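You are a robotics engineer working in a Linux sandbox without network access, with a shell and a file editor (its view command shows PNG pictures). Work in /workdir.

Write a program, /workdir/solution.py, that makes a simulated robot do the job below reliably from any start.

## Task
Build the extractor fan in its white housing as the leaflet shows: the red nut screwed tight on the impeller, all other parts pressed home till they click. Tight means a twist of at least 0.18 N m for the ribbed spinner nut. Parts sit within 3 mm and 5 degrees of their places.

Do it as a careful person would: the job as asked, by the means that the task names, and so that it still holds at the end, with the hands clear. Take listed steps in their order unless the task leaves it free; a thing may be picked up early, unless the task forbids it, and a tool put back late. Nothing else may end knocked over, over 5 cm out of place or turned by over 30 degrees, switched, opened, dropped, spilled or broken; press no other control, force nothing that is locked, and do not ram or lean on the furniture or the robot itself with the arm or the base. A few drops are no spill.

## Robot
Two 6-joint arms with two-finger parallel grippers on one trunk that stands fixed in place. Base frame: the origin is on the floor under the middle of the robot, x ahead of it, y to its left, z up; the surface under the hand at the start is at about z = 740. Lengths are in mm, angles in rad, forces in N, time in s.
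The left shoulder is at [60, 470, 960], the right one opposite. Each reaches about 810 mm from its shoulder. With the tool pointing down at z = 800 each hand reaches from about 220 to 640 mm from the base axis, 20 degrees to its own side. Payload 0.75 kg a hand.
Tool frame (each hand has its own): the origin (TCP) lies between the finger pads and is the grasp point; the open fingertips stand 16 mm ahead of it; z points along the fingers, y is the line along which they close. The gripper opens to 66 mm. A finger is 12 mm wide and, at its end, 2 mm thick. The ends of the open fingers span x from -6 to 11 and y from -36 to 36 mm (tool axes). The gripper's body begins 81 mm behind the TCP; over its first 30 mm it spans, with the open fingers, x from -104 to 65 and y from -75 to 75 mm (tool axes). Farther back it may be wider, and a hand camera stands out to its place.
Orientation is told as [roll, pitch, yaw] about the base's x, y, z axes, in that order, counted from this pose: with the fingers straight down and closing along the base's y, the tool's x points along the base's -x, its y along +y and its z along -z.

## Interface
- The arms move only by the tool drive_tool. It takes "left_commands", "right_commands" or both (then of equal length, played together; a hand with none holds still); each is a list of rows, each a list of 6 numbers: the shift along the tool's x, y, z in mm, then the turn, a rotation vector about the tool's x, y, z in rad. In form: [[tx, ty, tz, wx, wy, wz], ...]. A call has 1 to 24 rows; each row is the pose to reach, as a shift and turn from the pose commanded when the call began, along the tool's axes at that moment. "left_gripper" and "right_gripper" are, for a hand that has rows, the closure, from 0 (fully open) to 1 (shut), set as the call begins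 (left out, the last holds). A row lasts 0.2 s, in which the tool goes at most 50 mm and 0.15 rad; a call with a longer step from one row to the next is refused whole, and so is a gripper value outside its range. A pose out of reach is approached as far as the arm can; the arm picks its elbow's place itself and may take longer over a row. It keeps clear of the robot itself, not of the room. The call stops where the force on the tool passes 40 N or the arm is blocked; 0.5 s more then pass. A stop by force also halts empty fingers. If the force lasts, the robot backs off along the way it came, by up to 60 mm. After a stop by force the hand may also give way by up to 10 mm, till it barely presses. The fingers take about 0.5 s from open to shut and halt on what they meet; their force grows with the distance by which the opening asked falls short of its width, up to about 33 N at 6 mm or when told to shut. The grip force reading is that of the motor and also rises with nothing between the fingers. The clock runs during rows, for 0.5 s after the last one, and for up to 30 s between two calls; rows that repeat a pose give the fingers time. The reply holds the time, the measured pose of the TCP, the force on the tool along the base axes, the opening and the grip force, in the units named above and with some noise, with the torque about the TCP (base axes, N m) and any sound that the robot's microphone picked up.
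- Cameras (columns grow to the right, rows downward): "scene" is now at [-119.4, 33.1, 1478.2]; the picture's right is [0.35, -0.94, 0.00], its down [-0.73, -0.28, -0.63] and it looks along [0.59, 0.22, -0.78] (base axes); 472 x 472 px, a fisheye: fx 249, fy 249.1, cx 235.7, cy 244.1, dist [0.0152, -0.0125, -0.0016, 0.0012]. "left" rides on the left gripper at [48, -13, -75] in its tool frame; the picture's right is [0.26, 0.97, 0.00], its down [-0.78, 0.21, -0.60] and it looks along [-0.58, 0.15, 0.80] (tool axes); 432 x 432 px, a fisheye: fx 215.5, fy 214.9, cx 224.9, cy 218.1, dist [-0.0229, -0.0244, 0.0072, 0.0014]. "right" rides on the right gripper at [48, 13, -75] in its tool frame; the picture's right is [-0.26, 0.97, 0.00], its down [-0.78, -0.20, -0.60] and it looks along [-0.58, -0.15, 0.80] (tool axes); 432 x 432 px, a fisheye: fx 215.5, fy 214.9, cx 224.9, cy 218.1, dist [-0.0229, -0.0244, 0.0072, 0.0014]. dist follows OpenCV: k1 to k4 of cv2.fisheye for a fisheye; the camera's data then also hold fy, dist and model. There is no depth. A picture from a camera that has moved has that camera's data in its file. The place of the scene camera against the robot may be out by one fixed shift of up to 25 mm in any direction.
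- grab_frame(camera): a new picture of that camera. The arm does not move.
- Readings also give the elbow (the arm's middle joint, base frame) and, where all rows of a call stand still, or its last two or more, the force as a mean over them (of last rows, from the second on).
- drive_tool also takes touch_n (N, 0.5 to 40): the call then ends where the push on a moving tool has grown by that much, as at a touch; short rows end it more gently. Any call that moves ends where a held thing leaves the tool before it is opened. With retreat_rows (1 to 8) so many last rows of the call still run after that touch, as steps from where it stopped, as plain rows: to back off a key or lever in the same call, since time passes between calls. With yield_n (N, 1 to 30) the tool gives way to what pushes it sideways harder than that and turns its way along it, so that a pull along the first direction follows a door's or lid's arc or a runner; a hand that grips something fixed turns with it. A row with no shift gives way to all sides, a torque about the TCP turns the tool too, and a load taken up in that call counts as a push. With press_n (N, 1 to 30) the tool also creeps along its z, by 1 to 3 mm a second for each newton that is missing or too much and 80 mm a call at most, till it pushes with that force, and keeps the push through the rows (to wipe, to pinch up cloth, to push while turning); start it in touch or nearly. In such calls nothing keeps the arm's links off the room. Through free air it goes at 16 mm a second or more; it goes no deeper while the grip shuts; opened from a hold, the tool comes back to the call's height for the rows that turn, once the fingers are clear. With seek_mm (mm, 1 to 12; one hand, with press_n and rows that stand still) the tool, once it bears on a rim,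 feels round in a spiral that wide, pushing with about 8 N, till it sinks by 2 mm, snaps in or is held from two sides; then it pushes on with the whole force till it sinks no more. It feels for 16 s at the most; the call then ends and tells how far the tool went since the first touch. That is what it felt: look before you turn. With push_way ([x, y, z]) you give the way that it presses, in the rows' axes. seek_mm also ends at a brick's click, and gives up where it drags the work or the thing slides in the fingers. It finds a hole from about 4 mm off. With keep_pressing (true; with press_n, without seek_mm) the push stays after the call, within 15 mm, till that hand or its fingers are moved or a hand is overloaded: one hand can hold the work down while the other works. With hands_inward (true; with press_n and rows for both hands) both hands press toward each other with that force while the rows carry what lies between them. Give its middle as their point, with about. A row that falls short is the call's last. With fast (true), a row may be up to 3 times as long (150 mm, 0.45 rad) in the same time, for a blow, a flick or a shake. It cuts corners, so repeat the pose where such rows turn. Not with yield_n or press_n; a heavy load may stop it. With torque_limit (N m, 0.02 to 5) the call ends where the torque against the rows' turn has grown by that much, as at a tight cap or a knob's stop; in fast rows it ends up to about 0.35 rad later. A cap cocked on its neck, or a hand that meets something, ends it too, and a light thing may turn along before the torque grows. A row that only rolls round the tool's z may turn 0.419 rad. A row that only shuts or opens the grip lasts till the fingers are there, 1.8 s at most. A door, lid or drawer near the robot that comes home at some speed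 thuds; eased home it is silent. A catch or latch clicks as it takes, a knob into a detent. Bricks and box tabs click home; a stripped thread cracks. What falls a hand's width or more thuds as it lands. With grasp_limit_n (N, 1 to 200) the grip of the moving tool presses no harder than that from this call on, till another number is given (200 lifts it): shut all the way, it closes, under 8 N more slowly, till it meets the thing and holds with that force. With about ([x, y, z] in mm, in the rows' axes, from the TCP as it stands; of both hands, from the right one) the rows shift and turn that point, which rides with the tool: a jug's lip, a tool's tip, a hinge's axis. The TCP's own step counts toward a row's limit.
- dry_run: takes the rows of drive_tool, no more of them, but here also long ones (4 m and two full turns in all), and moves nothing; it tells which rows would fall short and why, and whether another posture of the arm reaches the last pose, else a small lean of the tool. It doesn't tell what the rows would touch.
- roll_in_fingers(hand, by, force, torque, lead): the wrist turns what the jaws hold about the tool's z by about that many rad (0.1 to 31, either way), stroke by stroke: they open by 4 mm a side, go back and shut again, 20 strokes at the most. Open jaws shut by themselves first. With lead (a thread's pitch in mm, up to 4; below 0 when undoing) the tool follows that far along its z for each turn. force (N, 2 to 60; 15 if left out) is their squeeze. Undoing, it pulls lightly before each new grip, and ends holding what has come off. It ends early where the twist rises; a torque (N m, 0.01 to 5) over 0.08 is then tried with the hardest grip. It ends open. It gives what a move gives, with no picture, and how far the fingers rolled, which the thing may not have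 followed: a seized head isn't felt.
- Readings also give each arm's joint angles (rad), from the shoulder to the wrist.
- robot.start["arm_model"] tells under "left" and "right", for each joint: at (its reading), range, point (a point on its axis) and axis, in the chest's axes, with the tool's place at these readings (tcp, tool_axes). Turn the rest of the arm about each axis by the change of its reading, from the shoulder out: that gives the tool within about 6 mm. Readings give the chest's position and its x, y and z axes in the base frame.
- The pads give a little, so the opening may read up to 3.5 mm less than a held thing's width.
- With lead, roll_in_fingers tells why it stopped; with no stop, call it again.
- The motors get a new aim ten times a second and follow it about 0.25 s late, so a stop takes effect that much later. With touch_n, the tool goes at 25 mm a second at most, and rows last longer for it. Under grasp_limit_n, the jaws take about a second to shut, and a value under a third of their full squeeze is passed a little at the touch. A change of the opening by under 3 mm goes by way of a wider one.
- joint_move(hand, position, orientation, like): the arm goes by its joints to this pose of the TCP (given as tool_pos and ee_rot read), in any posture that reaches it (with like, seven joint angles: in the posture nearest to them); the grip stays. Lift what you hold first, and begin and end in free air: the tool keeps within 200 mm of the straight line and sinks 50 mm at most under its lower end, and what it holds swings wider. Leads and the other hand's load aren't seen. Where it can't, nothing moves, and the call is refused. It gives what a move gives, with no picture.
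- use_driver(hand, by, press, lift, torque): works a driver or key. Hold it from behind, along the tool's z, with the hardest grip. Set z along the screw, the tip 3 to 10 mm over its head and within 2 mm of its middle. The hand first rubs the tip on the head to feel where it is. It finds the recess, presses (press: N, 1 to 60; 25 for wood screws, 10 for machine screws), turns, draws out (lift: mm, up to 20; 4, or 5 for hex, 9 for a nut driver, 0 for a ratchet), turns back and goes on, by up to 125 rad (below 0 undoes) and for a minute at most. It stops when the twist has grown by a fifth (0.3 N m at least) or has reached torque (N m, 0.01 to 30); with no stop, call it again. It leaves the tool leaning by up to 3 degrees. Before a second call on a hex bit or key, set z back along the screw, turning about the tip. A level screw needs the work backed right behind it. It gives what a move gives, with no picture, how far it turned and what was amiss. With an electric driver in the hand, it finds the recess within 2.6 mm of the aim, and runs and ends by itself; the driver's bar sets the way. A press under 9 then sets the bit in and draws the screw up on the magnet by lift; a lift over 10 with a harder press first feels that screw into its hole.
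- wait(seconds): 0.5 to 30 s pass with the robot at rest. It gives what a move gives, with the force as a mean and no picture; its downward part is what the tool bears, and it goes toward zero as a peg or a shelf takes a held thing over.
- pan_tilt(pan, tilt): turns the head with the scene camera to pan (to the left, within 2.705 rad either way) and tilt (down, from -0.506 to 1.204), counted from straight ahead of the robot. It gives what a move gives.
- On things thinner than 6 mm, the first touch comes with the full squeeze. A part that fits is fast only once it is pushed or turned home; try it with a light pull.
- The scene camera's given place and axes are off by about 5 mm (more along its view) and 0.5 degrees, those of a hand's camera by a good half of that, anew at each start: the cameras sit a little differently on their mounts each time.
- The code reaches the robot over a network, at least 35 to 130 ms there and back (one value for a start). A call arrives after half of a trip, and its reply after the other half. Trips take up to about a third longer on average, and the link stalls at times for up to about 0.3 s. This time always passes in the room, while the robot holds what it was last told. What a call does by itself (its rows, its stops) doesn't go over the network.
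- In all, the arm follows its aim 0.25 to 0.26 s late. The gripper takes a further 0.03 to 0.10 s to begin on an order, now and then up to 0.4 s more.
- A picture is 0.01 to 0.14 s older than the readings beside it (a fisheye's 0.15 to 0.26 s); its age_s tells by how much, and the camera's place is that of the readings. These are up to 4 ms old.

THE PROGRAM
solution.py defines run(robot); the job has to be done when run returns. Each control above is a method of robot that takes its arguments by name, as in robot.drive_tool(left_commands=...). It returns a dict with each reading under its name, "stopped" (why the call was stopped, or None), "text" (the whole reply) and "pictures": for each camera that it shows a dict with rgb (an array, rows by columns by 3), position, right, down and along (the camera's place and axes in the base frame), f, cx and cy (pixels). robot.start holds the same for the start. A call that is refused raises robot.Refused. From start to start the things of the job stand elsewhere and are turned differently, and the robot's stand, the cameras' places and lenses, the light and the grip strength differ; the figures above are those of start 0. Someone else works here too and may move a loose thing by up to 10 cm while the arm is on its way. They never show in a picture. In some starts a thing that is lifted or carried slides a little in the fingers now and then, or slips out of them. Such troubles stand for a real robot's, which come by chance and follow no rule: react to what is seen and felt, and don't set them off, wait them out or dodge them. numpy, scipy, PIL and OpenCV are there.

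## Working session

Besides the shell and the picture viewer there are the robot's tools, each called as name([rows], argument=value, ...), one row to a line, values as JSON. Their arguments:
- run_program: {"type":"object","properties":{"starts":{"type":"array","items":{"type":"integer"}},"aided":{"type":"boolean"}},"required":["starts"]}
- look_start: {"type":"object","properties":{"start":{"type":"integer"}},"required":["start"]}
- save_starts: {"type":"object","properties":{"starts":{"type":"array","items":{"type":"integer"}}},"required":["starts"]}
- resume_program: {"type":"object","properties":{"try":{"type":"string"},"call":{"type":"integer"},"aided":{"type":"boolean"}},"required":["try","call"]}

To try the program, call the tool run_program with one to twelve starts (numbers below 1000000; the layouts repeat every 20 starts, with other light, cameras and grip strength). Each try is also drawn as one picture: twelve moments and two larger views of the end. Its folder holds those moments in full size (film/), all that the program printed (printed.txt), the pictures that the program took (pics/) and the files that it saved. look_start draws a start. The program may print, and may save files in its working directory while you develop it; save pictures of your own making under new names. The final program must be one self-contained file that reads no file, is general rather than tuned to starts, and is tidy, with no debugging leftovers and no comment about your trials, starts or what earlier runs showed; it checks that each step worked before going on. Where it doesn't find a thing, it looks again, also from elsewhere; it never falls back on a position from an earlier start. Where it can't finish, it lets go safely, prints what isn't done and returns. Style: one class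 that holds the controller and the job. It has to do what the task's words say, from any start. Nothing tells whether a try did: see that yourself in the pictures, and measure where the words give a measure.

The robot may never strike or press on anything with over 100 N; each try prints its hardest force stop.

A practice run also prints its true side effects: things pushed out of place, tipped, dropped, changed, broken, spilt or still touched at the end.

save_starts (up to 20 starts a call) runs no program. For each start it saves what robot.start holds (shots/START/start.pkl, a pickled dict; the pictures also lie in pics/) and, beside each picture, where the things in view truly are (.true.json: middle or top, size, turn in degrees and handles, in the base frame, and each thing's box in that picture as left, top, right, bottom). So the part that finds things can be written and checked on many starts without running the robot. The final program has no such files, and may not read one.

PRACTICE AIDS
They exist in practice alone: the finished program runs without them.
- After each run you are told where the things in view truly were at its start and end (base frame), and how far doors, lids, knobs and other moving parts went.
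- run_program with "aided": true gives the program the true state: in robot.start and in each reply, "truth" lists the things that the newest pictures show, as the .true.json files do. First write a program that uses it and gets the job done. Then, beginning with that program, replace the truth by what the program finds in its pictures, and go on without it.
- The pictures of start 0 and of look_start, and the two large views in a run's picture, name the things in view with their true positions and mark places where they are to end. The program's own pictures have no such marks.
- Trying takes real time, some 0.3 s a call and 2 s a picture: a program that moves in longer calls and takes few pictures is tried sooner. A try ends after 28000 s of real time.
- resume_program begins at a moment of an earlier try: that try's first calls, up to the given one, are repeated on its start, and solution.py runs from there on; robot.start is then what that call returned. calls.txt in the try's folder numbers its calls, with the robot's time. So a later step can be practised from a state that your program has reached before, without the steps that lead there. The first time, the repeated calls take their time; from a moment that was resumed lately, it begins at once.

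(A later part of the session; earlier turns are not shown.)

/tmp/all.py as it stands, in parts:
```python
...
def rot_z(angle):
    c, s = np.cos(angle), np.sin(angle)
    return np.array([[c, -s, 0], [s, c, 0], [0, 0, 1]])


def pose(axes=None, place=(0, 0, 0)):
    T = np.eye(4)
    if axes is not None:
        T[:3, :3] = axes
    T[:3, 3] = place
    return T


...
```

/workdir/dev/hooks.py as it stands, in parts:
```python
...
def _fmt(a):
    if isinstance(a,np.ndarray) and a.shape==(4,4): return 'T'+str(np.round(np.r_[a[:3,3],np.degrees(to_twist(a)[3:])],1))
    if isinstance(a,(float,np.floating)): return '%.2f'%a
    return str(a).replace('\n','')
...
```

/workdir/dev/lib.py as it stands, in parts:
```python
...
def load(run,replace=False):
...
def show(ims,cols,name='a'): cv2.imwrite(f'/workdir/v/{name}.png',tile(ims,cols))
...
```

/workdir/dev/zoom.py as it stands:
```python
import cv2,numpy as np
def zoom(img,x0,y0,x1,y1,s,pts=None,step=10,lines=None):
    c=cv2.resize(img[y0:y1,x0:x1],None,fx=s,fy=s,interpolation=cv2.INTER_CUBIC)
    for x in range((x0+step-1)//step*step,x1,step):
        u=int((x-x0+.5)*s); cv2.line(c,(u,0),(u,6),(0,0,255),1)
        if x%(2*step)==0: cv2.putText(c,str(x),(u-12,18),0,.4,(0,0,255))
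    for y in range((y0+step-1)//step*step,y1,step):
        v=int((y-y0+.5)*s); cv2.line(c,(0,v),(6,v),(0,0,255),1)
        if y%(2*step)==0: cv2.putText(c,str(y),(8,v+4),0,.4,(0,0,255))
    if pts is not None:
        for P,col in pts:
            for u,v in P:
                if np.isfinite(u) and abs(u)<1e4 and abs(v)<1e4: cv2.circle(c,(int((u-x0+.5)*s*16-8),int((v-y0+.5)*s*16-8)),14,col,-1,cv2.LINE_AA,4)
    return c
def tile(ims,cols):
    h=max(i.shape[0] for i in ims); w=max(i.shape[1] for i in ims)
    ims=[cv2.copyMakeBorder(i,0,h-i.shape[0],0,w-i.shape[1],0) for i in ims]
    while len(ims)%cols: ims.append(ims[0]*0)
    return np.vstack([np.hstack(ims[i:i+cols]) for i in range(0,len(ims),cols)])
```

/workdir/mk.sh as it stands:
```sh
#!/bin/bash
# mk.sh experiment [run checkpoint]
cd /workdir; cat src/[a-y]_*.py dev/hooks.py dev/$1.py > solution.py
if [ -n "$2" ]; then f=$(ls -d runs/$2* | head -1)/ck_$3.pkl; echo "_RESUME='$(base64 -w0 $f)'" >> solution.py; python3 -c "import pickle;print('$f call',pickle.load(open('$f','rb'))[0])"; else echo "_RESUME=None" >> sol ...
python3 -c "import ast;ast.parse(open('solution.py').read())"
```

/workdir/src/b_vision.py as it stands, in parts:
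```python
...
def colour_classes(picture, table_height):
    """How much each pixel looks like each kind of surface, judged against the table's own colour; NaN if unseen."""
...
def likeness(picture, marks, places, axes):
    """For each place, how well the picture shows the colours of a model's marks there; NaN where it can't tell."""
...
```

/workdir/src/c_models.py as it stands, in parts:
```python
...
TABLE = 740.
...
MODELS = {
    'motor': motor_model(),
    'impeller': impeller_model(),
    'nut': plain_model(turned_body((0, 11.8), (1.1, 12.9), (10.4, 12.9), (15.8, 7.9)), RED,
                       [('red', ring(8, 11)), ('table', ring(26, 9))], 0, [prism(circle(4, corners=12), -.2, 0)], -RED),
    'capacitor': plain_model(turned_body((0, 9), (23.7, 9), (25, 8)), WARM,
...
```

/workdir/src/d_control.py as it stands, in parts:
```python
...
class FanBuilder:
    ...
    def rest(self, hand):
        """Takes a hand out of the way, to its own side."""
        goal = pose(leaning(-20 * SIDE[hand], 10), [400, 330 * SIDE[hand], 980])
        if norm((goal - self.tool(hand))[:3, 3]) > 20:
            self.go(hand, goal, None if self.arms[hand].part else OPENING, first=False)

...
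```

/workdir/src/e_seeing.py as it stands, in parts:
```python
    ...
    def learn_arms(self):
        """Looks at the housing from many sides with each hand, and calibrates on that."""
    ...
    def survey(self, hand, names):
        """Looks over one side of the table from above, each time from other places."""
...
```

run_program(starts=[200,201,202,203,204,205,206,207])

```text
start 200: the program ran to its end; ended at 1463 s after 1034 calls; force stops 0; side effects: none; picture: runs/080_start200/film.png
truly, at the start (base frame, mm): fan impeller middle [629.0, 205.0, 753.0], turned -88.0 degrees; fan motor middle [433.0, 157.0, 776.0], turned -91.0 degrees; ribbed spinner nut middle [580.0, -434.0, 748.0], turned -77.0 degrees; capacitor middle [575.0, -363.0, 752.0], turned -86.0 degrees; timer module middle [680.0, -317.0, 752.0], turned -70.0 degrees; switch module middle [716.0, -268.0, 752.0], turned -90.0 degrees; fan cover middle [512.0, -214.0, 761.0], turned -115.0 degrees; grille slat middle [502.0, 326.0, 760.0], turned -85.0 degrees; grille slat middle [530.0, 329.0, 760.0], turned -85.0 degrees; grille slat middle [558.0, 331.0, 760.0], turned -85.0 degrees; grille slat middle [586.0, 333.0, 760.0], turned -85.0 degrees; grille slat middle [614.0, 336.0, 760.0], turned -85.0 degrees; slat stand middle [558.0, 331.0, 748.0], turned -85.0 degrees
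truly, at the end (base frame, mm): fan impeller middle [581.0, 1.0, 801.0], turned -144.0 degrees; ribbed spinner nut middle [580.0, 0.0, 822.0], turned -99.0 degrees; timer module middle [580.0, -72.0, 818.0], turned -89.0 degrees; fan cover middle [580.0, 0.0, 827.0], turned -90.0 degrees; grille slat middle [618.0, 0.0, 846.0], turned -90.0 degrees; grille slat middle [599.0, 0.0, 846.0], turned -90.0 degrees; grille slat middle [580.0, 0.0, 846.0], turned -90.0 degrees; grille slat middle [561.0, 0.0, 846.0], turned -90.0 degrees; grille slat middle [542.0, 0.0, 846.0], turned -90.0 degrees; slat stand middle [558.0, 331.0, 748.0], turned -87.0 degrees
The fan is built.

start 201: the program ran to its end; ended at 1529 s after 1106 calls; force stops 0; side effects: none; picture: runs/080_start201/film.png
truly, at the start (base frame, mm): fan impeller middle [639.0, 191.0, 753.0], turned -70.0 degrees; fan motor middle [539.0, 215.0, 776.0], turned -96.0 degrees; timer module middle [642.0, -398.0, 752.0], turned -55.0 degrees; switch module middle [712.0, -400.0, 752.0], turned -75.0 degrees; fan cover middle [529.0, -256.0, 761.0], turned -95.0 degrees; grille slat middle [536.0, 336.0, 760.0], turned -63.0 degrees; grille slat middle [561.0, 349.0, 760.0], turned -63.0 degrees; grille slat middle [586.0, 361.0, 760.0], turned -63.0 degrees; grille slat middle [610.0, 374.0, 760.0], turned -63.0 degrees; grille slat middle [635.0, 387.0, 760.0], turned -63.0 degrees; slat stand middle [586.0, 361.0, 748.0], turned -63.0 degrees
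truly, at the end (base frame, mm): fan impeller middle [581.0, 1.0, 801.0], turned -152.0 degrees; fan motor middle [580.0, 0.0, 786.0], turned 176.0 degrees; ribbed spinner nut middle [580.0, 0.0, 822.0], turned 154.0 degrees; timer module middle [580.0, -72.0, 819.0], turned -89.0 degrees; fan cover middle [580.0, 0.0, 827.0], turned -90.0 degrees; grille slat middle [618.0, 0.0, 846.0], turned -90.0 degrees; grille slat middle [599.0, 0.0, 846.0], turned -90.0 degrees; grille slat middle [580.0, 0.0, 846.0], turned -90.0 degrees; grille slat middle [561.0, 0.0, 846.0], turned -90.0 degrees; grille slat middle [542.0, 0.0, 846.0], turned -90.0 degrees; slat stand middle [585.0, 361.0, 748.0], turned -63.0 degrees
The fan is built.

start 202: the program ran to its end; ended at 1619 s after 1175 calls; force stops 1, the hardest at 40 N; side effects: none; picture: runs/080_start202/film.png
truly, at the start (base frame, mm): fan impeller middle [651.0, 189.0, 753.0], turned -113.0 degrees; fan motor middle [534.0, 205.0, 776.0], turned -59.0 degrees; ribbed spinner nut middle [539.0, -394.0, 748.0], turned -82.0 degrees; capacitor middle [586.0, -437.0, 752.0], turned -125.0 degrees; timer module middle [638.0, -372.0, 752.0], turned -58.0 degrees; switch module middle [671.0, -429.0, 752.0], turned -81.0 degrees; fan cover middle [588.0, -228.0, 761.0], turned -86.0 degrees; grille slat middle [555.0, 383.0, 760.0], turned -121.0 degrees; grille slat middle [579.0, 369.0, 760.0], turned -121.0 degrees; grille slat middle [603.0, 355.0, 760.0], turned -121.0 degrees; grille slat middle [627.0, 341.0, 760.0], turned -121.0 degrees; grille slat middle [651.0, 326.0, 760.0], turned -121.0 degrees
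truly, at the end (base frame, mm): fan impeller middle [580.0, 0.0, 801.0], turned 124.0 degrees; ribbed spinner nut middle [580.0, 0.0, 822.0], turned 153.0 degrees; timer module middle [580.0, -72.0, 818.0], turned -90.0 degrees; fan cover middle [580.0, 0.0, 827.0], turned -90.0 degrees; grille slat middle [618.0, 0.0, 846.0], turned 90.0 degrees; grille slat middle [599.0, 0.0, 846.0], turned 90.0 degrees; grille slat middle [580.0, 0.0, 846.0], turned 90.0 degrees; grille slat middle [561.0, 0.0, 846.0], turned 90.0 degrees; grille slat middle [542.0, 0.0, 846.0], turned 90.0 degrees; slat stand middle [601.0, 356.0, 748.0], turned -121.0 degrees
The fan is built.

start 203: the program ran to its end; ended at 1640 s after 1201 calls; force stops 0; side effects: none; picture: runs/080_start203/film.png
truly, at the start (base frame, mm): fan impeller middle [550.0, 193.0, 753.0], turned -76.0 degrees; fan motor middle [397.0, 137.0, 776.0], turned -95.0 degrees; ribbed spinner nut middle [404.0, -409.0, 748.0], turned -70.0 degrees; capacitor middle [672.0, -396.0, 752.0], turned -99.0 degrees; timer module middle [498.0, -428.0, 752.0], turned -73.0 degrees; switch module middle [713.0, -339.0, 752.0], turned -69.0 degrees; fan cover middle [511.0, -204.0, 761.0], turned -104.0 degrees; grille slat middle [494.0, 354.0, 760.0], turned -103.0 degrees; grille slat middle [522.0, 348.0, 760.0], turned -103.0 degrees; grille slat middle [549.0, 342.0, 760.0], turned -103.0 degrees; grille slat middle [576.0, 335.0, 760.0], turned -103.0 degrees; grille slat middle [604.0, 329.0, 760.0], turned -103.0 degrees; slat stand middle [549.0, 342.0, 748.0], turned -103.0 degrees
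truly, at the end (base frame, mm): fan impeller middle [580.0, 1.0, 801.0], turned -145.0 degrees; ribbed spinner nut middle [580.0, 0.0, 822.0], turned -119.0 degrees; timer module middle [580.0, -72.0, 819.0], turned -90.0 degrees; fan cover middle [580.0, 0.0, 827.0], turned -90.0 degrees; grille slat middle [618.0, 0.0, 846.0], turned -90.0 degrees; grille slat middle [599.0, 0.0, 846.0], turned -90.0 degrees; grille slat middle [580.0, 0.0, 846.0], turned -90.0 degrees; grille slat middle [561.0, 0.0, 846.0], turned -90.0 degrees; grille slat middle [542.0, 0.0, 846.0], turned -90.0 degrees; slat stand middle [548.0, 342.0, 748.0], turned -103.0 degrees
The fan is built.

start 204: the program ran to its end; ended at 1633 s after 1144 calls; force stops 0; side effects: none; picture: runs/080_start204/film.png
truly, at the start (base frame, mm): fan impeller middle [560.0, 175.0, 753.0], turned -88.0 degrees; fan motor middle [417.0, 179.0, 776.0], turned -74.0 degrees; ribbed spinner nut middle [391.0, -360.0, 748.0], turned -59.0 degrees; capacitor middle [448.0, -386.0, 752.0], turned -88.0 degrees; timer module middle [640.0, -405.0, 752.0], turned -90.0 degrees; switch module middle [726.0, -288.0, 752.0], turned -116.0 degrees; fan cover middle [551.0, -243.0, 761.0], turned -76.0 degrees; grille slat middle [527.0, 391.0, 760.0], turned -115.0 degrees; grille slat middle [552.0, 380.0, 760.0], turned -115.0 degrees; grille slat middle [577.0, 368.0, 760.0], turned -115.0 degrees; grille slat middle [603.0, 356.0, 760.0], turned -115.0 degrees; grille slat middle [628.0, 345.0, 760.0], turned -115.0 degrees; slat stand middle [577.0, 368.0, 748.0], turned -115.0 degrees
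truly, at the end (base frame, mm): fan impeller middle [581.0, 1.0, 801.0], turned -138.0 degrees; ribbed spinner nut middle [580.0, 0.0, 822.0], turned -95.0 degrees; timer module middle [580.0, -72.0, 819.0], turned -90.0 degrees; fan cover middle [580.0, 0.0, 827.0], turned -90.0 degrees; grille slat middle [618.0, 0.0, 846.0], turned 90.0 degrees; grille slat middle [599.0, 0.0, 846.0], turned 90.0 degrees; grille slat middle [580.0, 0.0, 846.0], turned 90.0 degrees; grille slat middle [561.0, 0.0, 846.0], turned 90.0 degrees; grille slat middle [542.0, 0.0, 846.0], turned 90.0 degrees; slat stand middle [577.0, 368.0, 748.0], turned -114.0 degrees
The fan is built.

start 205: the program ran to its end; ended at 1475 s after 1067 calls; force stops 1, the hardest at 40 N; side effects: none; picture: runs/080_start205/film.png
truly, at the start (base frame, mm): fan impeller middle [561.0, 208.0, 753.0], turned -117.0 degrees; fan motor middle [459.0, 61.0, 776.0], turned -72.0 degrees; ribbed spinner nut middle [375.0, -373.0, 748.0], turned -111.0 degrees; capacitor middle [532.0, -397.0, 752.0], turned -100.0 degrees; timer module middle [756.0, -319.0, 752.0], turned -91.0 degrees; switch module middle [655.0, -440.0, 752.0], turned -73.0 degrees; fan cover middle [523.0, -223.0, 761.0], turned -81.0 degrees; grille slat middle [554.0, 354.0, 760.0], turned -58.0 degrees; grille slat middle [577.0, 369.0, 760.0], turned -58.0 degrees; grille slat middle [601.0, 384.0, 760.0], turned -58.0 degrees; grille slat middle [625.0, 399.0, 760.0], turned -58.0 degrees; grille slat middle [649.0, 413.0, 760.0], turned -58.0 degrees; slat stand middle [601.0, 384.0, 748.0], turned -58.0 degrees
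truly, at the end (base frame, mm): fan impeller middle [581.0, 0.0, 801.0], turned 143.0 degrees; ribbed spinner nut middle [580.0, 0.0, 822.0], turned 176.0 degrees; timer module middle [580.0, -72.0, 818.0], turned -89.0 degrees; fan cover middle [580.0, 0.0, 827.0], turned -90.0 degrees; grille slat middle [618.0, 0.0, 846.0], turned -90.0 degrees; grille slat middle [599.0, 0.0, 846.0], turned -90.0 degrees; grille slat middle [580.0, 0.0, 846.0], turned -90.0 degrees; grille slat middle [561.0, 0.0, 846.0], turned -90.0 degrees; grille slat middle [542.0, 0.0, 846.0], turned -90.0 degrees; slat stand middle [600.0, 383.0, 748.0], turned -58.0 degrees
The fan is built.

start 206: the program ran to its end; ended at 948 s after 623 calls; force stops 7, the hardest at 56 N; side effects: wf capacitor is still touched; picture: runs/080_start206/film.png
truly, at the start (base frame, mm): fan impeller middle [619.0, 243.0, 753.0], turned -87.0 degrees; fan motor middle [397.0, 56.0, 776.0], turned -114.0 degrees; ribbed spinner nut middle [400.0, -266.0, 748.0], turned -53.0 degrees; capacitor middle [556.0, -420.0, 752.0], turned -97.0 degrees; timer module middle [670.0, -276.0, 752.0], turned -83.0 degrees; switch module middle [603.0, -441.0, 752.0], turned -114.0 degrees; fan cover middle [535.0, -255.0, 761.0], turned -89.0 degrees; grille slat middle [543.0, 369.0, 760.0], turned -80.0 degrees; grille slat middle [571.0, 374.0, 760.0], turned -80.0 degrees; grille slat middle [598.0, 379.0, 760.0], turned -80.0 degrees; grille slat middle [626.0, 384.0, 760.0], turned -80.0 degrees; grille slat middle [654.0, 389.0, 760.0], turned -80.0 degrees; slat stand middle [598.0, 379.0, 748.0], turned -80.0 degrees
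truly, at the end (base frame, mm): fan impeller middle [580.0, -1.0, 801.0], turned 108.0 degrees; fan motor middle [580.0, 0.0, 786.0], turned 176.0 degrees; ribbed spinner nut middle [580.0, 0.0, 822.0], turned -152.0 degrees; capacitor middle [388.0, -332.0, 960.0], turned -62.0 degrees; timer module middle [670.0, -276.0, 752.0], turned -83.0 degrees; switch module middle [603.0, -441.0, 752.0], turned -114.0 degrees; fan cover middle [509.0, -188.0, 761.0], turned -107.0 degrees; grille slat middle [543.0, 369.0, 760.0], turned -80.0 degrees; grille slat middle [571.0, 374.0, 760.0], turned -80.0 degrees; grille slat middle [598.0, 379.0, 760.0], turned -80.0 degrees; grille slat middle [626.0, 384.0, 760.0], turned -80.0 degrees; grille slat middle [654.0, 389.0, 760.0], turned -80.0 degrees; slat stand middle [598.0, 379.0, 748.0], turned -80.0 degrees
Trying again: the right arm was stopped on its way.
Trying again: the right arm was stopped on its way.
Trying again: the right arm was stopped on its way.
Trying again: the right arm was stopped on its way.
Trying again: the right arm was stopped on its way.
Stopped: the right arm was stopped on its way. Not done: capacitor, timer, switch, cover, first slat, second slat, third slat, fourth slat, fifth slat

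start 207: the program ran to its end; ended at 1624 s after 1184 calls; force stops 0; side effects: none; picture: runs/080_start207/film.png
truly, at the start (base frame, mm): fan impeller middle [634.0, 222.0, 753.0], turned -95.0 degrees; fan motor middle [489.0, 127.0, 776.0], turned -55.0 degrees; ribbed spinner nut middle [434.0, -409.0, 748.0], turned -57.0 degrees; capacitor middle [608.0, -406.0, 752.0], turned -89.0 degrees; timer module middle [681.0, -298.0, 752.0], turned -94.0 degrees; switch module middle [722.0, -343.0, 752.0], turned -117.0 degrees; fan cover middle [537.0, -239.0, 761.0], turned -84.0 degrees; grille slat middle [407.0, 335.0, 760.0], turned -77.0 degrees; grille slat middle [435.0, 342.0, 760.0], turned -77.0 degrees; grille slat middle [462.0, 348.0, 760.0], turned -77.0 degrees; grille slat middle [489.0, 354.0, 760.0], turned -77.0 degrees; grille slat middle [517.0, 360.0, 760.0], turned -77.0 degrees; slat stand middle [462.0, 348.0, 748.0], turned -77.0 degrees
truly, at the end (base frame, mm): fan impeller middle [581.0, 0.0, 801.0], turned 161.0 degrees; ribbed spinner nut middle [580.0, 0.0, 822.0], turned 172.0 degrees; timer module middle [580.0, -72.0, 818.0], turned -90.0 degrees; fan cover middle [580.0, 0.0, 827.0], turned -90.0 degrees; grille slat middle [618.0, 0.0, 846.0], turned -90.0 degrees; grille slat middle [599.0, 0.0, 846.0], turned -90.0 degrees; grille slat middle [580.0, 0.0, 846.0], turned -90.0 degrees; grille slat middle [561.0, 0.0, 846.0], turned -90.0 degrees; grille slat middle [542.0, 0.0, 846.0], turned -90.0 degrees; slat stand middle [460.0, 348.0, 748.0], turned -78.0 degrees
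The fan is built.
```

View /workdir/runs/080_start206/film.png

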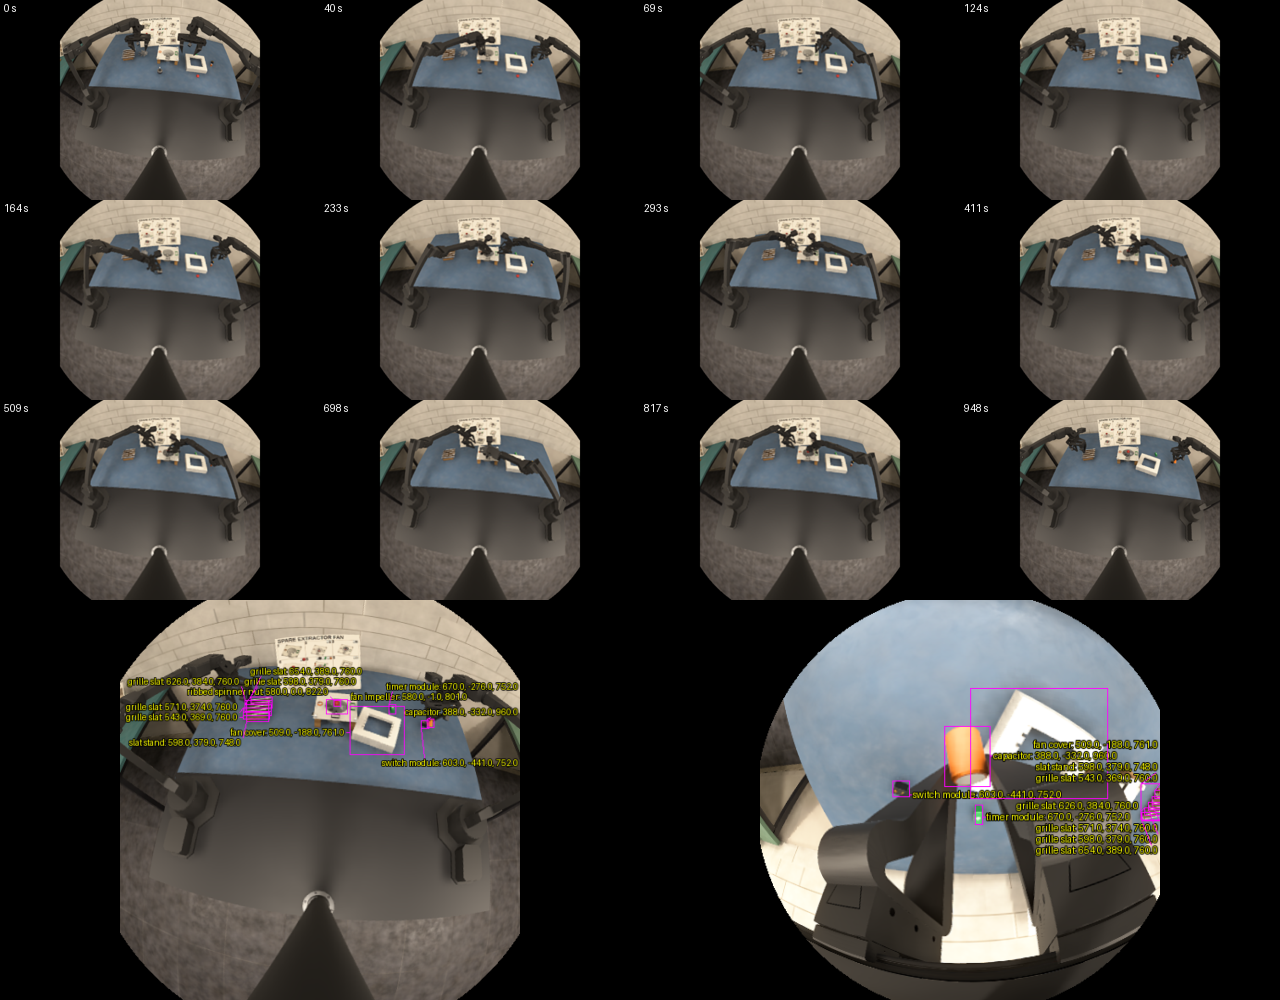

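```bash
cd /workdir/runs/080_start206 && ls && ls film pics | head -30; tail -75 calls.txt | cut -c1-200
```

```text
calls.txt
film
film.png
pics
printed.txt
solution.py
film:
00_0s.png
01_40s.png
02_69s.png
03_124s.png
04_164s.png
05_233s.png
06_293s.png
07_411s.png
08_509s.png
09_698s.png
10_817s.png
11_948s.png

pics:
000_left.json
000_left.png
000_right.json
000_right.png
000_scene.json
000_scene.png
008_left.json
008_left.png
012_left.json
012_left.png
016_left.json
016_left.png
019_left.json
019_left.png
023_left.json
549 849.9 s wait
550 850.0 s grab_frame
551 851.8 s drive_tool
552 854.6 s drive_tool
553 856.2 s drive_tool
554 857.3 s drive_tool
555 858.1 s joint_move
556 858.9 s joint_move
557 859.8 s joint_move
558 860.6 s joint_move
559 862.0 s drive_tool
560 863.0 s drive_tool
561 864.0 s drive_tool
562 865.0 s drive_tool
563 866.0 s drive_tool
564 867.0 s drive_tool
565 868.0 s drive_tool
566 869.0 s drive_tool
567 870.2 s drive_tool
568 871.6 s drive_tool
569 873.7 s drive_tool
570 875.1 s drive_tool
571 876.2 s wait
572 876.3 s grab_frame
573 878.4 s drive_tool
574 879.5 s drive_tool
575 882.7 s drive_tool
576 883.7 s drive_tool
577 884.8 s wait
578 884.9 s grab_frame
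579 886.6 s wait
580 886.7 s grab_frame
581 887.8 s wait
582 887.9 s grab_frame
583 889.4 s drive_tool
584 892.2 s drive_tool
585 893.8 s drive_tool
586 894.8 s drive_tool
587 895.6 s joint_move
588 897.0 s drive_tool
589 898.5 s drive_tool
590 899.5 s drive_tool
591 900.5 s drive_tool
592 901.5 s drive_tool
593 902.5 s drive_tool
594 903.6 s drive_tool
595 904.6 s drive_tool
596 905.6 s drive_tool
597 906.6 s drive_tool
598 907.8 s drive_tool
599 909.2 s drive_tool
600 914.0 s drive_tool
601 915.1 s wait
602 915.2 s grab_frame
603 916.6 s drive_tool
604 917.7 s wait
605 917.8 s grab_frame
606 919.1 s drive_tool
607 920.2 s wait
608 920.3 s grab_frame
609 921.2 s joint_move
610 922.5 s drive_tool
611 924.0 s drive_tool
612 925.2 s drive_tool
613 930.5 s drive_tool
614 932.4 s drive_tool
615 934.2 s drive_tool
616 935.8 s drive_tool
617 937.4 s drive_tool
618 938.8 s drive_tool
619 942.3 s drive_tool
620 943.8 s drive_tool
621 944.6 s drive_tool
622 947.3 s drive_tool
623 948.1 s joint_move
```

```bash
cd /workdir/runs/080_start206 && ls pics/*.png | tail -16; python3 - <<'EOF'
import glob,json,cv2,numpy as np
fs=sorted(glob.glob('pics/*.png'))[-12:]
ims=[]
for f in fs:
    j=json.load(open(f[:-4]+'.json')); im=cv2.imread(f); im=cv2.resize(im,(400,400)); cv2.putText(im,f[5:-4],(5,15),0,.5,(0,255,255),1); ims.append(im)
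    print(f,np.round(j['position']),np.round(j['along'],2))
cv2.imwrite('/workdir/v/a.png',np.vstack([np.hstack(ims[i:i+4]) for i in (0,4,8)]))
EOF
```

```text
pics/556_right.png
pics/560_right.png
pics/566_right.png
pics/574_right.png
pics/578_right.png
pics/582_right.png
pics/588_right.png
pics/593_right.png
pics/599_right.png
pics/622_right.png
pics/628_right.png
pics/630_left.png
pics/632_right.png
pics/653_right.png
pics/656_right.png
pics/659_right.png
pics/578_right.png [515. -55. 854.] [ 0.69  0.72 -0.1 ]
pics/582_right.png [512. -57. 848.] [ 0.69  0.72 -0.12]
pics/588_right.png [480.  -3. 842.] [ 0.99  0.11 -0.1 ]
pics/593_right.png [513. -56. 848.] [ 0.69  0.72 -0.11]
pics/599_right.png [486.  -2. 847.] [ 0.99  0.11 -0.08]
pics/622_right.png [513. -57. 847.] [ 0.69  0.72 -0.11]
pics/628_right.png [479.  -3. 838.] [ 0.99  0.11 -0.1 ]
pics/630_left.png [541. 199. 940.] [ 0.13 -0.94 -0.31]
pics/632_right.png [478.  -3. 839.] [ 0.99  0.11 -0.1 ]
pics/653_right.png [ 474. -381.  866.] [ 0.93 -0.32 -0.19]
pics/656_right.png [ 473. -380.  826.] [ 0.93 -0.32 -0.2 ]
pics/659_right.png [ 472. -380.  802.] [ 0.93 -0.32 -0.2 ]
```

View /workdir/v/a.png

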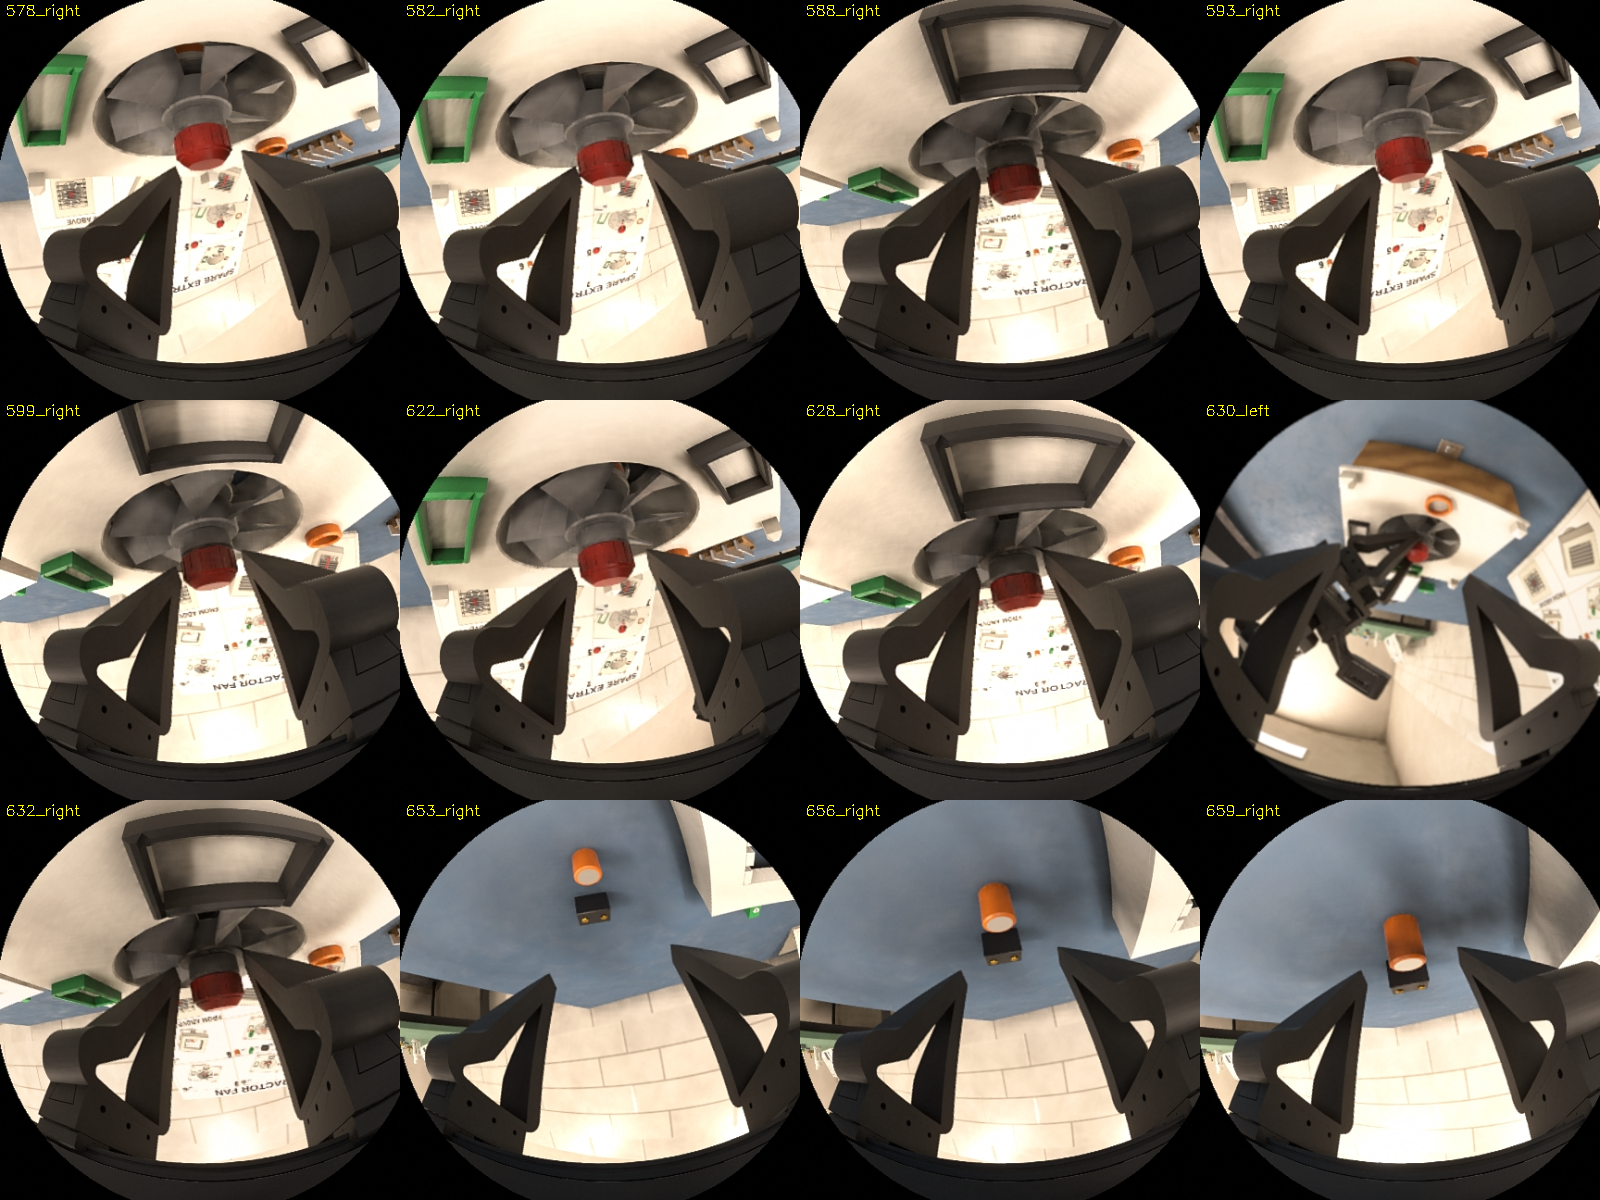

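```bash
cd /workdir && cat dev/e14.py; cat lg.sh; cat > dev/e28.py <<'EOF'
def experiment(b):
    b.learn_arms()
    b.survey('right', ('cover', 'nut', 'capacitor', 'timer', 'switch'))
    b.rest('right')
    b.survey('left', ('stand', 'impeller', 'motor'))
    b.note('checkpoint', 'survey')
    for n,T in b.places.items(): print(n,_fmt(T))
EOF
./mk.sh e28
```

```text
def experiment(b):
    if not _RESUME: return b.build()
    try: b.fit_all()
    except Setback as e: print('Stopped',e)
    b.withdraw()
#!/bin/bash
grep -v -E "housing (left|right)|picture|calibrated| go |align|watch${2:+|$2}" $(ls -d /workdir/runs/$1* | head -1)/log.txt | cut -d' ' -f2- | tr -s ' ' | cut -c1-190
```

run_program(starts=[206])

```text
start 206: the program ran to its end; ended at 152 s after 86 calls; force stops 0; side effects: none; picture: runs/081_start206/film.png
truly, at the start (base frame, mm): fan impeller middle [619.0, 243.0, 753.0], turned -87.0 degrees; fan motor middle [397.0, 56.0, 776.0], turned -114.0 degrees; ribbed spinner nut middle [400.0, -266.0, 748.0], turned -53.0 degrees; capacitor middle [556.0, -420.0, 752.0], turned -97.0 degrees; timer module middle [670.0, -276.0, 752.0], turned -83.0 degrees; switch module middle [603.0, -441.0, 752.0], turned -114.0 degrees; fan cover middle [535.0, -255.0, 761.0], turned -89.0 degrees; grille slat middle [543.0, 369.0, 760.0], turned -80.0 degrees; grille slat middle [571.0, 374.0, 760.0], turned -80.0 degrees; grille slat middle [598.0, 379.0, 760.0], turned -80.0 degrees; grille slat middle [626.0, 384.0, 760.0], turned -80.0 degrees; grille slat middle [654.0, 389.0, 760.0], turned -80.0 degrees; slat stand middle [598.0, 379.0, 748.0], turned -80.0 degrees
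truly, at the end (base frame, mm): fan impeller middle [619.0, 243.0, 753.0], turned -87.0 degrees; fan motor middle [397.0, 56.0, 776.0], turned -114.0 degrees; ribbed spinner nut middle [400.0, -266.0, 748.0], turned -53.0 degrees; capacitor middle [556.0, -420.0, 752.0], turned -97.0 degrees; timer module middle [670.0, -276.0, 752.0], turned -83.0 degrees; switch module middle [603.0, -441.0, 752.0], turned -114.0 degrees; fan cover middle [535.0, -255.0, 761.0], turned -89.0 degrees; grille slat middle [543.0, 369.0, 760.0], turned -80.0 degrees; grille slat middle [571.0, 374.0, 760.0], turned -80.0 degrees; grille slat middle [598.0, 379.0, 760.0], turned -80.0 degrees; grille slat middle [626.0, 384.0, 760.0], turned -80.0 degrees; grille slat middle [654.0, 389.0, 760.0], turned -80.0 degrees; slat stand middle [598.0, 379.0, 748.0], turned -80.0 degrees
nut T[ 400.5 -267.9  740.4    0.     0.     0. ]
capacitor T[ 557.  -424.4  740.3   -0.     0.    -0. ]
timer T[ 672.2 -279.9  740.1    0.     0.     6.1]
switch T[ 603.8 -445.3  740.     0.     0.   -23.2]
stand T[602.9 377.6 739.9   0.   -0.    9.8]
impeller T[623.1 240.2 739.    0.    0.  -17.3]
motor T[399.8  52.6 739.8  -0.    0.    0. ]
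```

```bash
cd /workdir && grep -E "spot|calibrated" runs/081_start206/log.txt | tail -14 | cut -c1-260; sed -n 1,40p dev/lib.py; grep -h "spot cover" runs/0[5-7]*/log.txt | awk '{print $5,$6,$7}' | sort -n | head -30 | tr '\n' ';'
```

```text
105.8 c72 spot timer 0.92 0.65 69 T[ 672.2 -279.9  740.1    0.     0.     6.1] [ 0. -0.  1.] 
105.8 c72 spot timer 0.52 0.25 23 T[ 696.2 -274.9  740.     0.     0.    17.3] [ 0. -0.  1.] 
105.8 c72 spot timer 0.50 0.29 31 T[ 658.8 -269.4  740.2   -0.     0.   -78.5] [ 0. -0.  1.] 
105.8 c72 spot switch 0.70 0.89 72 T[ 603.8 -445.3  740.     0.     0.   -23.2] [ 0. -0.  1.] 
105.8 c72 spot switch 0.51 0.40 18 T[408.5  43.4 740.1  -0.   -0.   90.2] [-0.  0.  1.] 
105.8 c72 spot switch 0.42 0.36 39 T[ 492.2 -213.8  740.     0.     0.    -0.9] [ 0. -0.  1.] 
137.8 c85 spot stand 0.75 0.59 898 T[602.9 377.6 739.9   0.   -0.    9.8] [-0. -0.  1.] 
137.8 c85 spot stand 0.61 0.59 896 T[602.9 377.6 739.9   0.   -0.    9.8] [-0. -0.  1.] 
137.8 c85 spot stand 0.50 0.58 881 T[602.9 377.6 739.9   0.   -0.    9.8] [-0. -0.  1.] 
137.8 c85 spot impeller 0.92 0.61 291 T[623.1 240.2 739.    0.    0.  -17.3] [ 0. -0.  1.] 
137.8 c85 spot impeller 0.51 0.27 132 T[624.7 242.7 739.8   0.   -0.   37.9] [-0. -0.  1.] 
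137.8 c85 spot impeller 0.49 0.18 25 T[832.2 -76.4 739.8  -0.   -0.    7.3] [-0.  0.  1.] 
137.8 c85 spot motor 0.45 0.07 6 T[566.9 109.5 740.1   0.   -0.    0. ] [-0. -0.  1.] 
137.8 c85 spot motor 0.24 0.56 88 T[399.8  52.6 739.8  -0.    0.    0. ] [0. 0. 1.] 
import sys,glob,pickle,os
sys.path.insert(0,'/workdir/dev')
open('/tmp/all.py','w').write(''.join(open(f).read() for f in sorted(glob.glob('/workdir/src/[a-y]_*.py'))));exec(compile(open('/tmp/all.py').read(),'/tmp/all.py','exec'))
from zoom import tile
np.set_printoptions(precision=2,suppress=True,linewidth=200,legacy='1.25')
def load(run,replace=False):
    d=pickle.load(open(sorted(glob.glob(f'/workdir/runs/{run}*'))[0]+'/dump.pkl','rb'))
    P=[Record(**p) for p in d['pics']]
    for p in P: p.rgb=p.rgb.astype(np.float32)
    b=FanBuilder.__new__(FanBuilder); b.__dict__.update(d['state']); d['b']=b
    if replace:
        for p in P:
            if hasattr(p,'hand'): p.tool=forward(p.hand,b.true_angles(p.hand,p.q)); p.pose=p.tool@b.arms[p.hand].mount
    return P,d
def view(p,centre,half,size=400,up=(0,0,1),marks=(),gain=1.):
    """pinhole crop looking at centre, half-size in mm, upright"""
    eye=p.pose[:3,3]; z=unit(np.asarray(centre,float)-eye); x=unit(np.cross(z,up)); y=np.cross(z,x); dist=norm(np.asarray(centre)-eye)
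    u=(np.arange(size)+.5-size/2)/(size/2)*half
    X=np.asarray(centre)+u[None,:,None]*x+u[:,None,None]*y
    uv=project(p,X).astype(np.float32)
    im=cv2.remap(p.rgb,uv[...,0],uv[...,1],cv2.INTER_CUBIC)
    im=np.clip(255*(np.clip(im,0,255)/255)**(1/gain),0,255).astype(np.uint8)[...,::-1].copy()
    for pts,col in marks:
        d=np.asarray(pts)-eye
        if not len(d): continue
        d=d/(d@z)[:,None]*dist
        for a,b in zip(d@x,d@y):
            if abs(a)<half and abs(b)<half: cv2.circle(im,(int((a/half+1)*size/2*16-8),int((b/half+1)*size/2*16-8)),12,col,-1,cv2.LINE_AA,4)
    cv2.putText(im,'%s%d d%d'%(getattr(p,'hand','s')[0],getattr(p,'index',0),dist),(2,12),0,.45,(0,255,255))
    return im
def show(ims,cols,name='a'): cv2.imwrite(f'/workdir/v/{name}.png',tile(ims,cols))
def outline(p,model,T,col=(0,255,0),blockers=(),spacing=2.):
    return (apply(T,edge_points(p,model,T,blockers,spacing).points),col)
def crop_ray(p,centre,half,u,v,size=400):
    eye=p.pose[:3,3]; z=unit(np.asarray(centre,float)-eye); x=unit(np.cross(z,(0,0,1))); y=np.cross(z,x)
    return eye,unit(np.asarray(centre)+((u%size)/size*2-1)*half*x+((v%size)/size*2-1)*half*y-eye)
def tri(rs):
    A=sum(np.eye(3)-np.outer(d,d) for e,d in rs); b=sum((np.eye(3)-np.outer(d,d))@e for e,d in rs); X=np.linalg.solve(A,b)
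    return X,np.array([norm(np.cross(X-e,d)) for e,d in rs])
def on_axis(ray,xy,r=0.):
0.36 0.07 23;0.36 0.07 31;0.38 0.06 20;0.38 0.75 535;0.39 0.15 42;0.39 0.78 599;0.40 0.07 21;0.41 0.09 26;0.42 0.08 26;0.43 0.11 34;0.44 0.11 31;0.46 0.06 30;0.46 0.10 27;0.46 0.12 40;0.46 0.32 253;0.46 0.35 280;0.46 0.36 244;0.46 0.82 533;0.47 0.67 368;0.48 0.34 262;0.50 0.46 314;0.53 0.73 561;0.54 0.31 217;0.54 0.34 193;0.54 0.71 550;0.54 0.77 591;0.55 0.24 91;0.55 0.43 305;0.55 0.72 517;0.56 0.33 227;
```

```bash
cd /workdir && grep -E "spot (cover|motor)" runs/081_start206/log.txt | cut -c1-200; cat > dev/t.py <<'EOF'
from lib import *
P,d=load('081'); b=d['b']; pics=P[18:22]
print([p.hand for p in P])
T=pose(rot_z(np.radians(1)),[535,-258,740])
ims=[]
for p in pics:
    ims.append(cv2.resize(p.rgb.astype(np.uint8)[...,::-1],(400,400)))
for p in pics:
    p.classes=colour_classes(p,TABLE)
    ims.append(cv2.resize((np.nan_to_num(np.dstack([p.classes['table'],p.classes['white'],p.classes['grey']]),nan=.3)*255).astype(np.uint8),(400,400)))
    print([likeness(p,[m],T[None,:3,3],T[:3,:3]) for m in MODELS['cover'].marks])
show(ims,4)
EOF
cd dev && python3 t.py
```

```text
105.8 c72 spot cover 0.36 0.13 17 T[704.2   7.6 739.8  -0.    0.  -84.5] [0. 0. 1.] 
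105.8 c72 spot cover 0.34 0.11 11 T[703.9  57.7 740.    0.    0.   30.1] [ 0. -0.  1.] 
105.8 c72 spot cover 0.33 0.10 18 T[825.3  34.1 740.2   0.    0.  131. ] [0. 0. 1.] 
137.8 c85 spot motor 0.45 0.07 6 T[566.9 109.5 740.1   0.   -0.    0. ] [-0. -0.  1.] 
137.8 c85 spot motor 0.24 0.56 88 T[399.8  52.6 739.8  -0.    0.    0. ] [0. 0. 1.] 
['left', 'left', 'left', 'left', 'left', 'left', 'left', 'left', 'left', 'right', 'right', 'right', 'right', 'right', 'right', 'right', 'right', 'right', 'right', 'right', 'right', 'right', 'left', 'left', 'left', 'left']
[array([0.09]), array([1.]), array([nan])]
[array([0.17]), array([0.83]), array([1.])]
[array([0.26]), array([1.]), array([1.])]
[array([0.23]), array([1.]), array([1.])]
```

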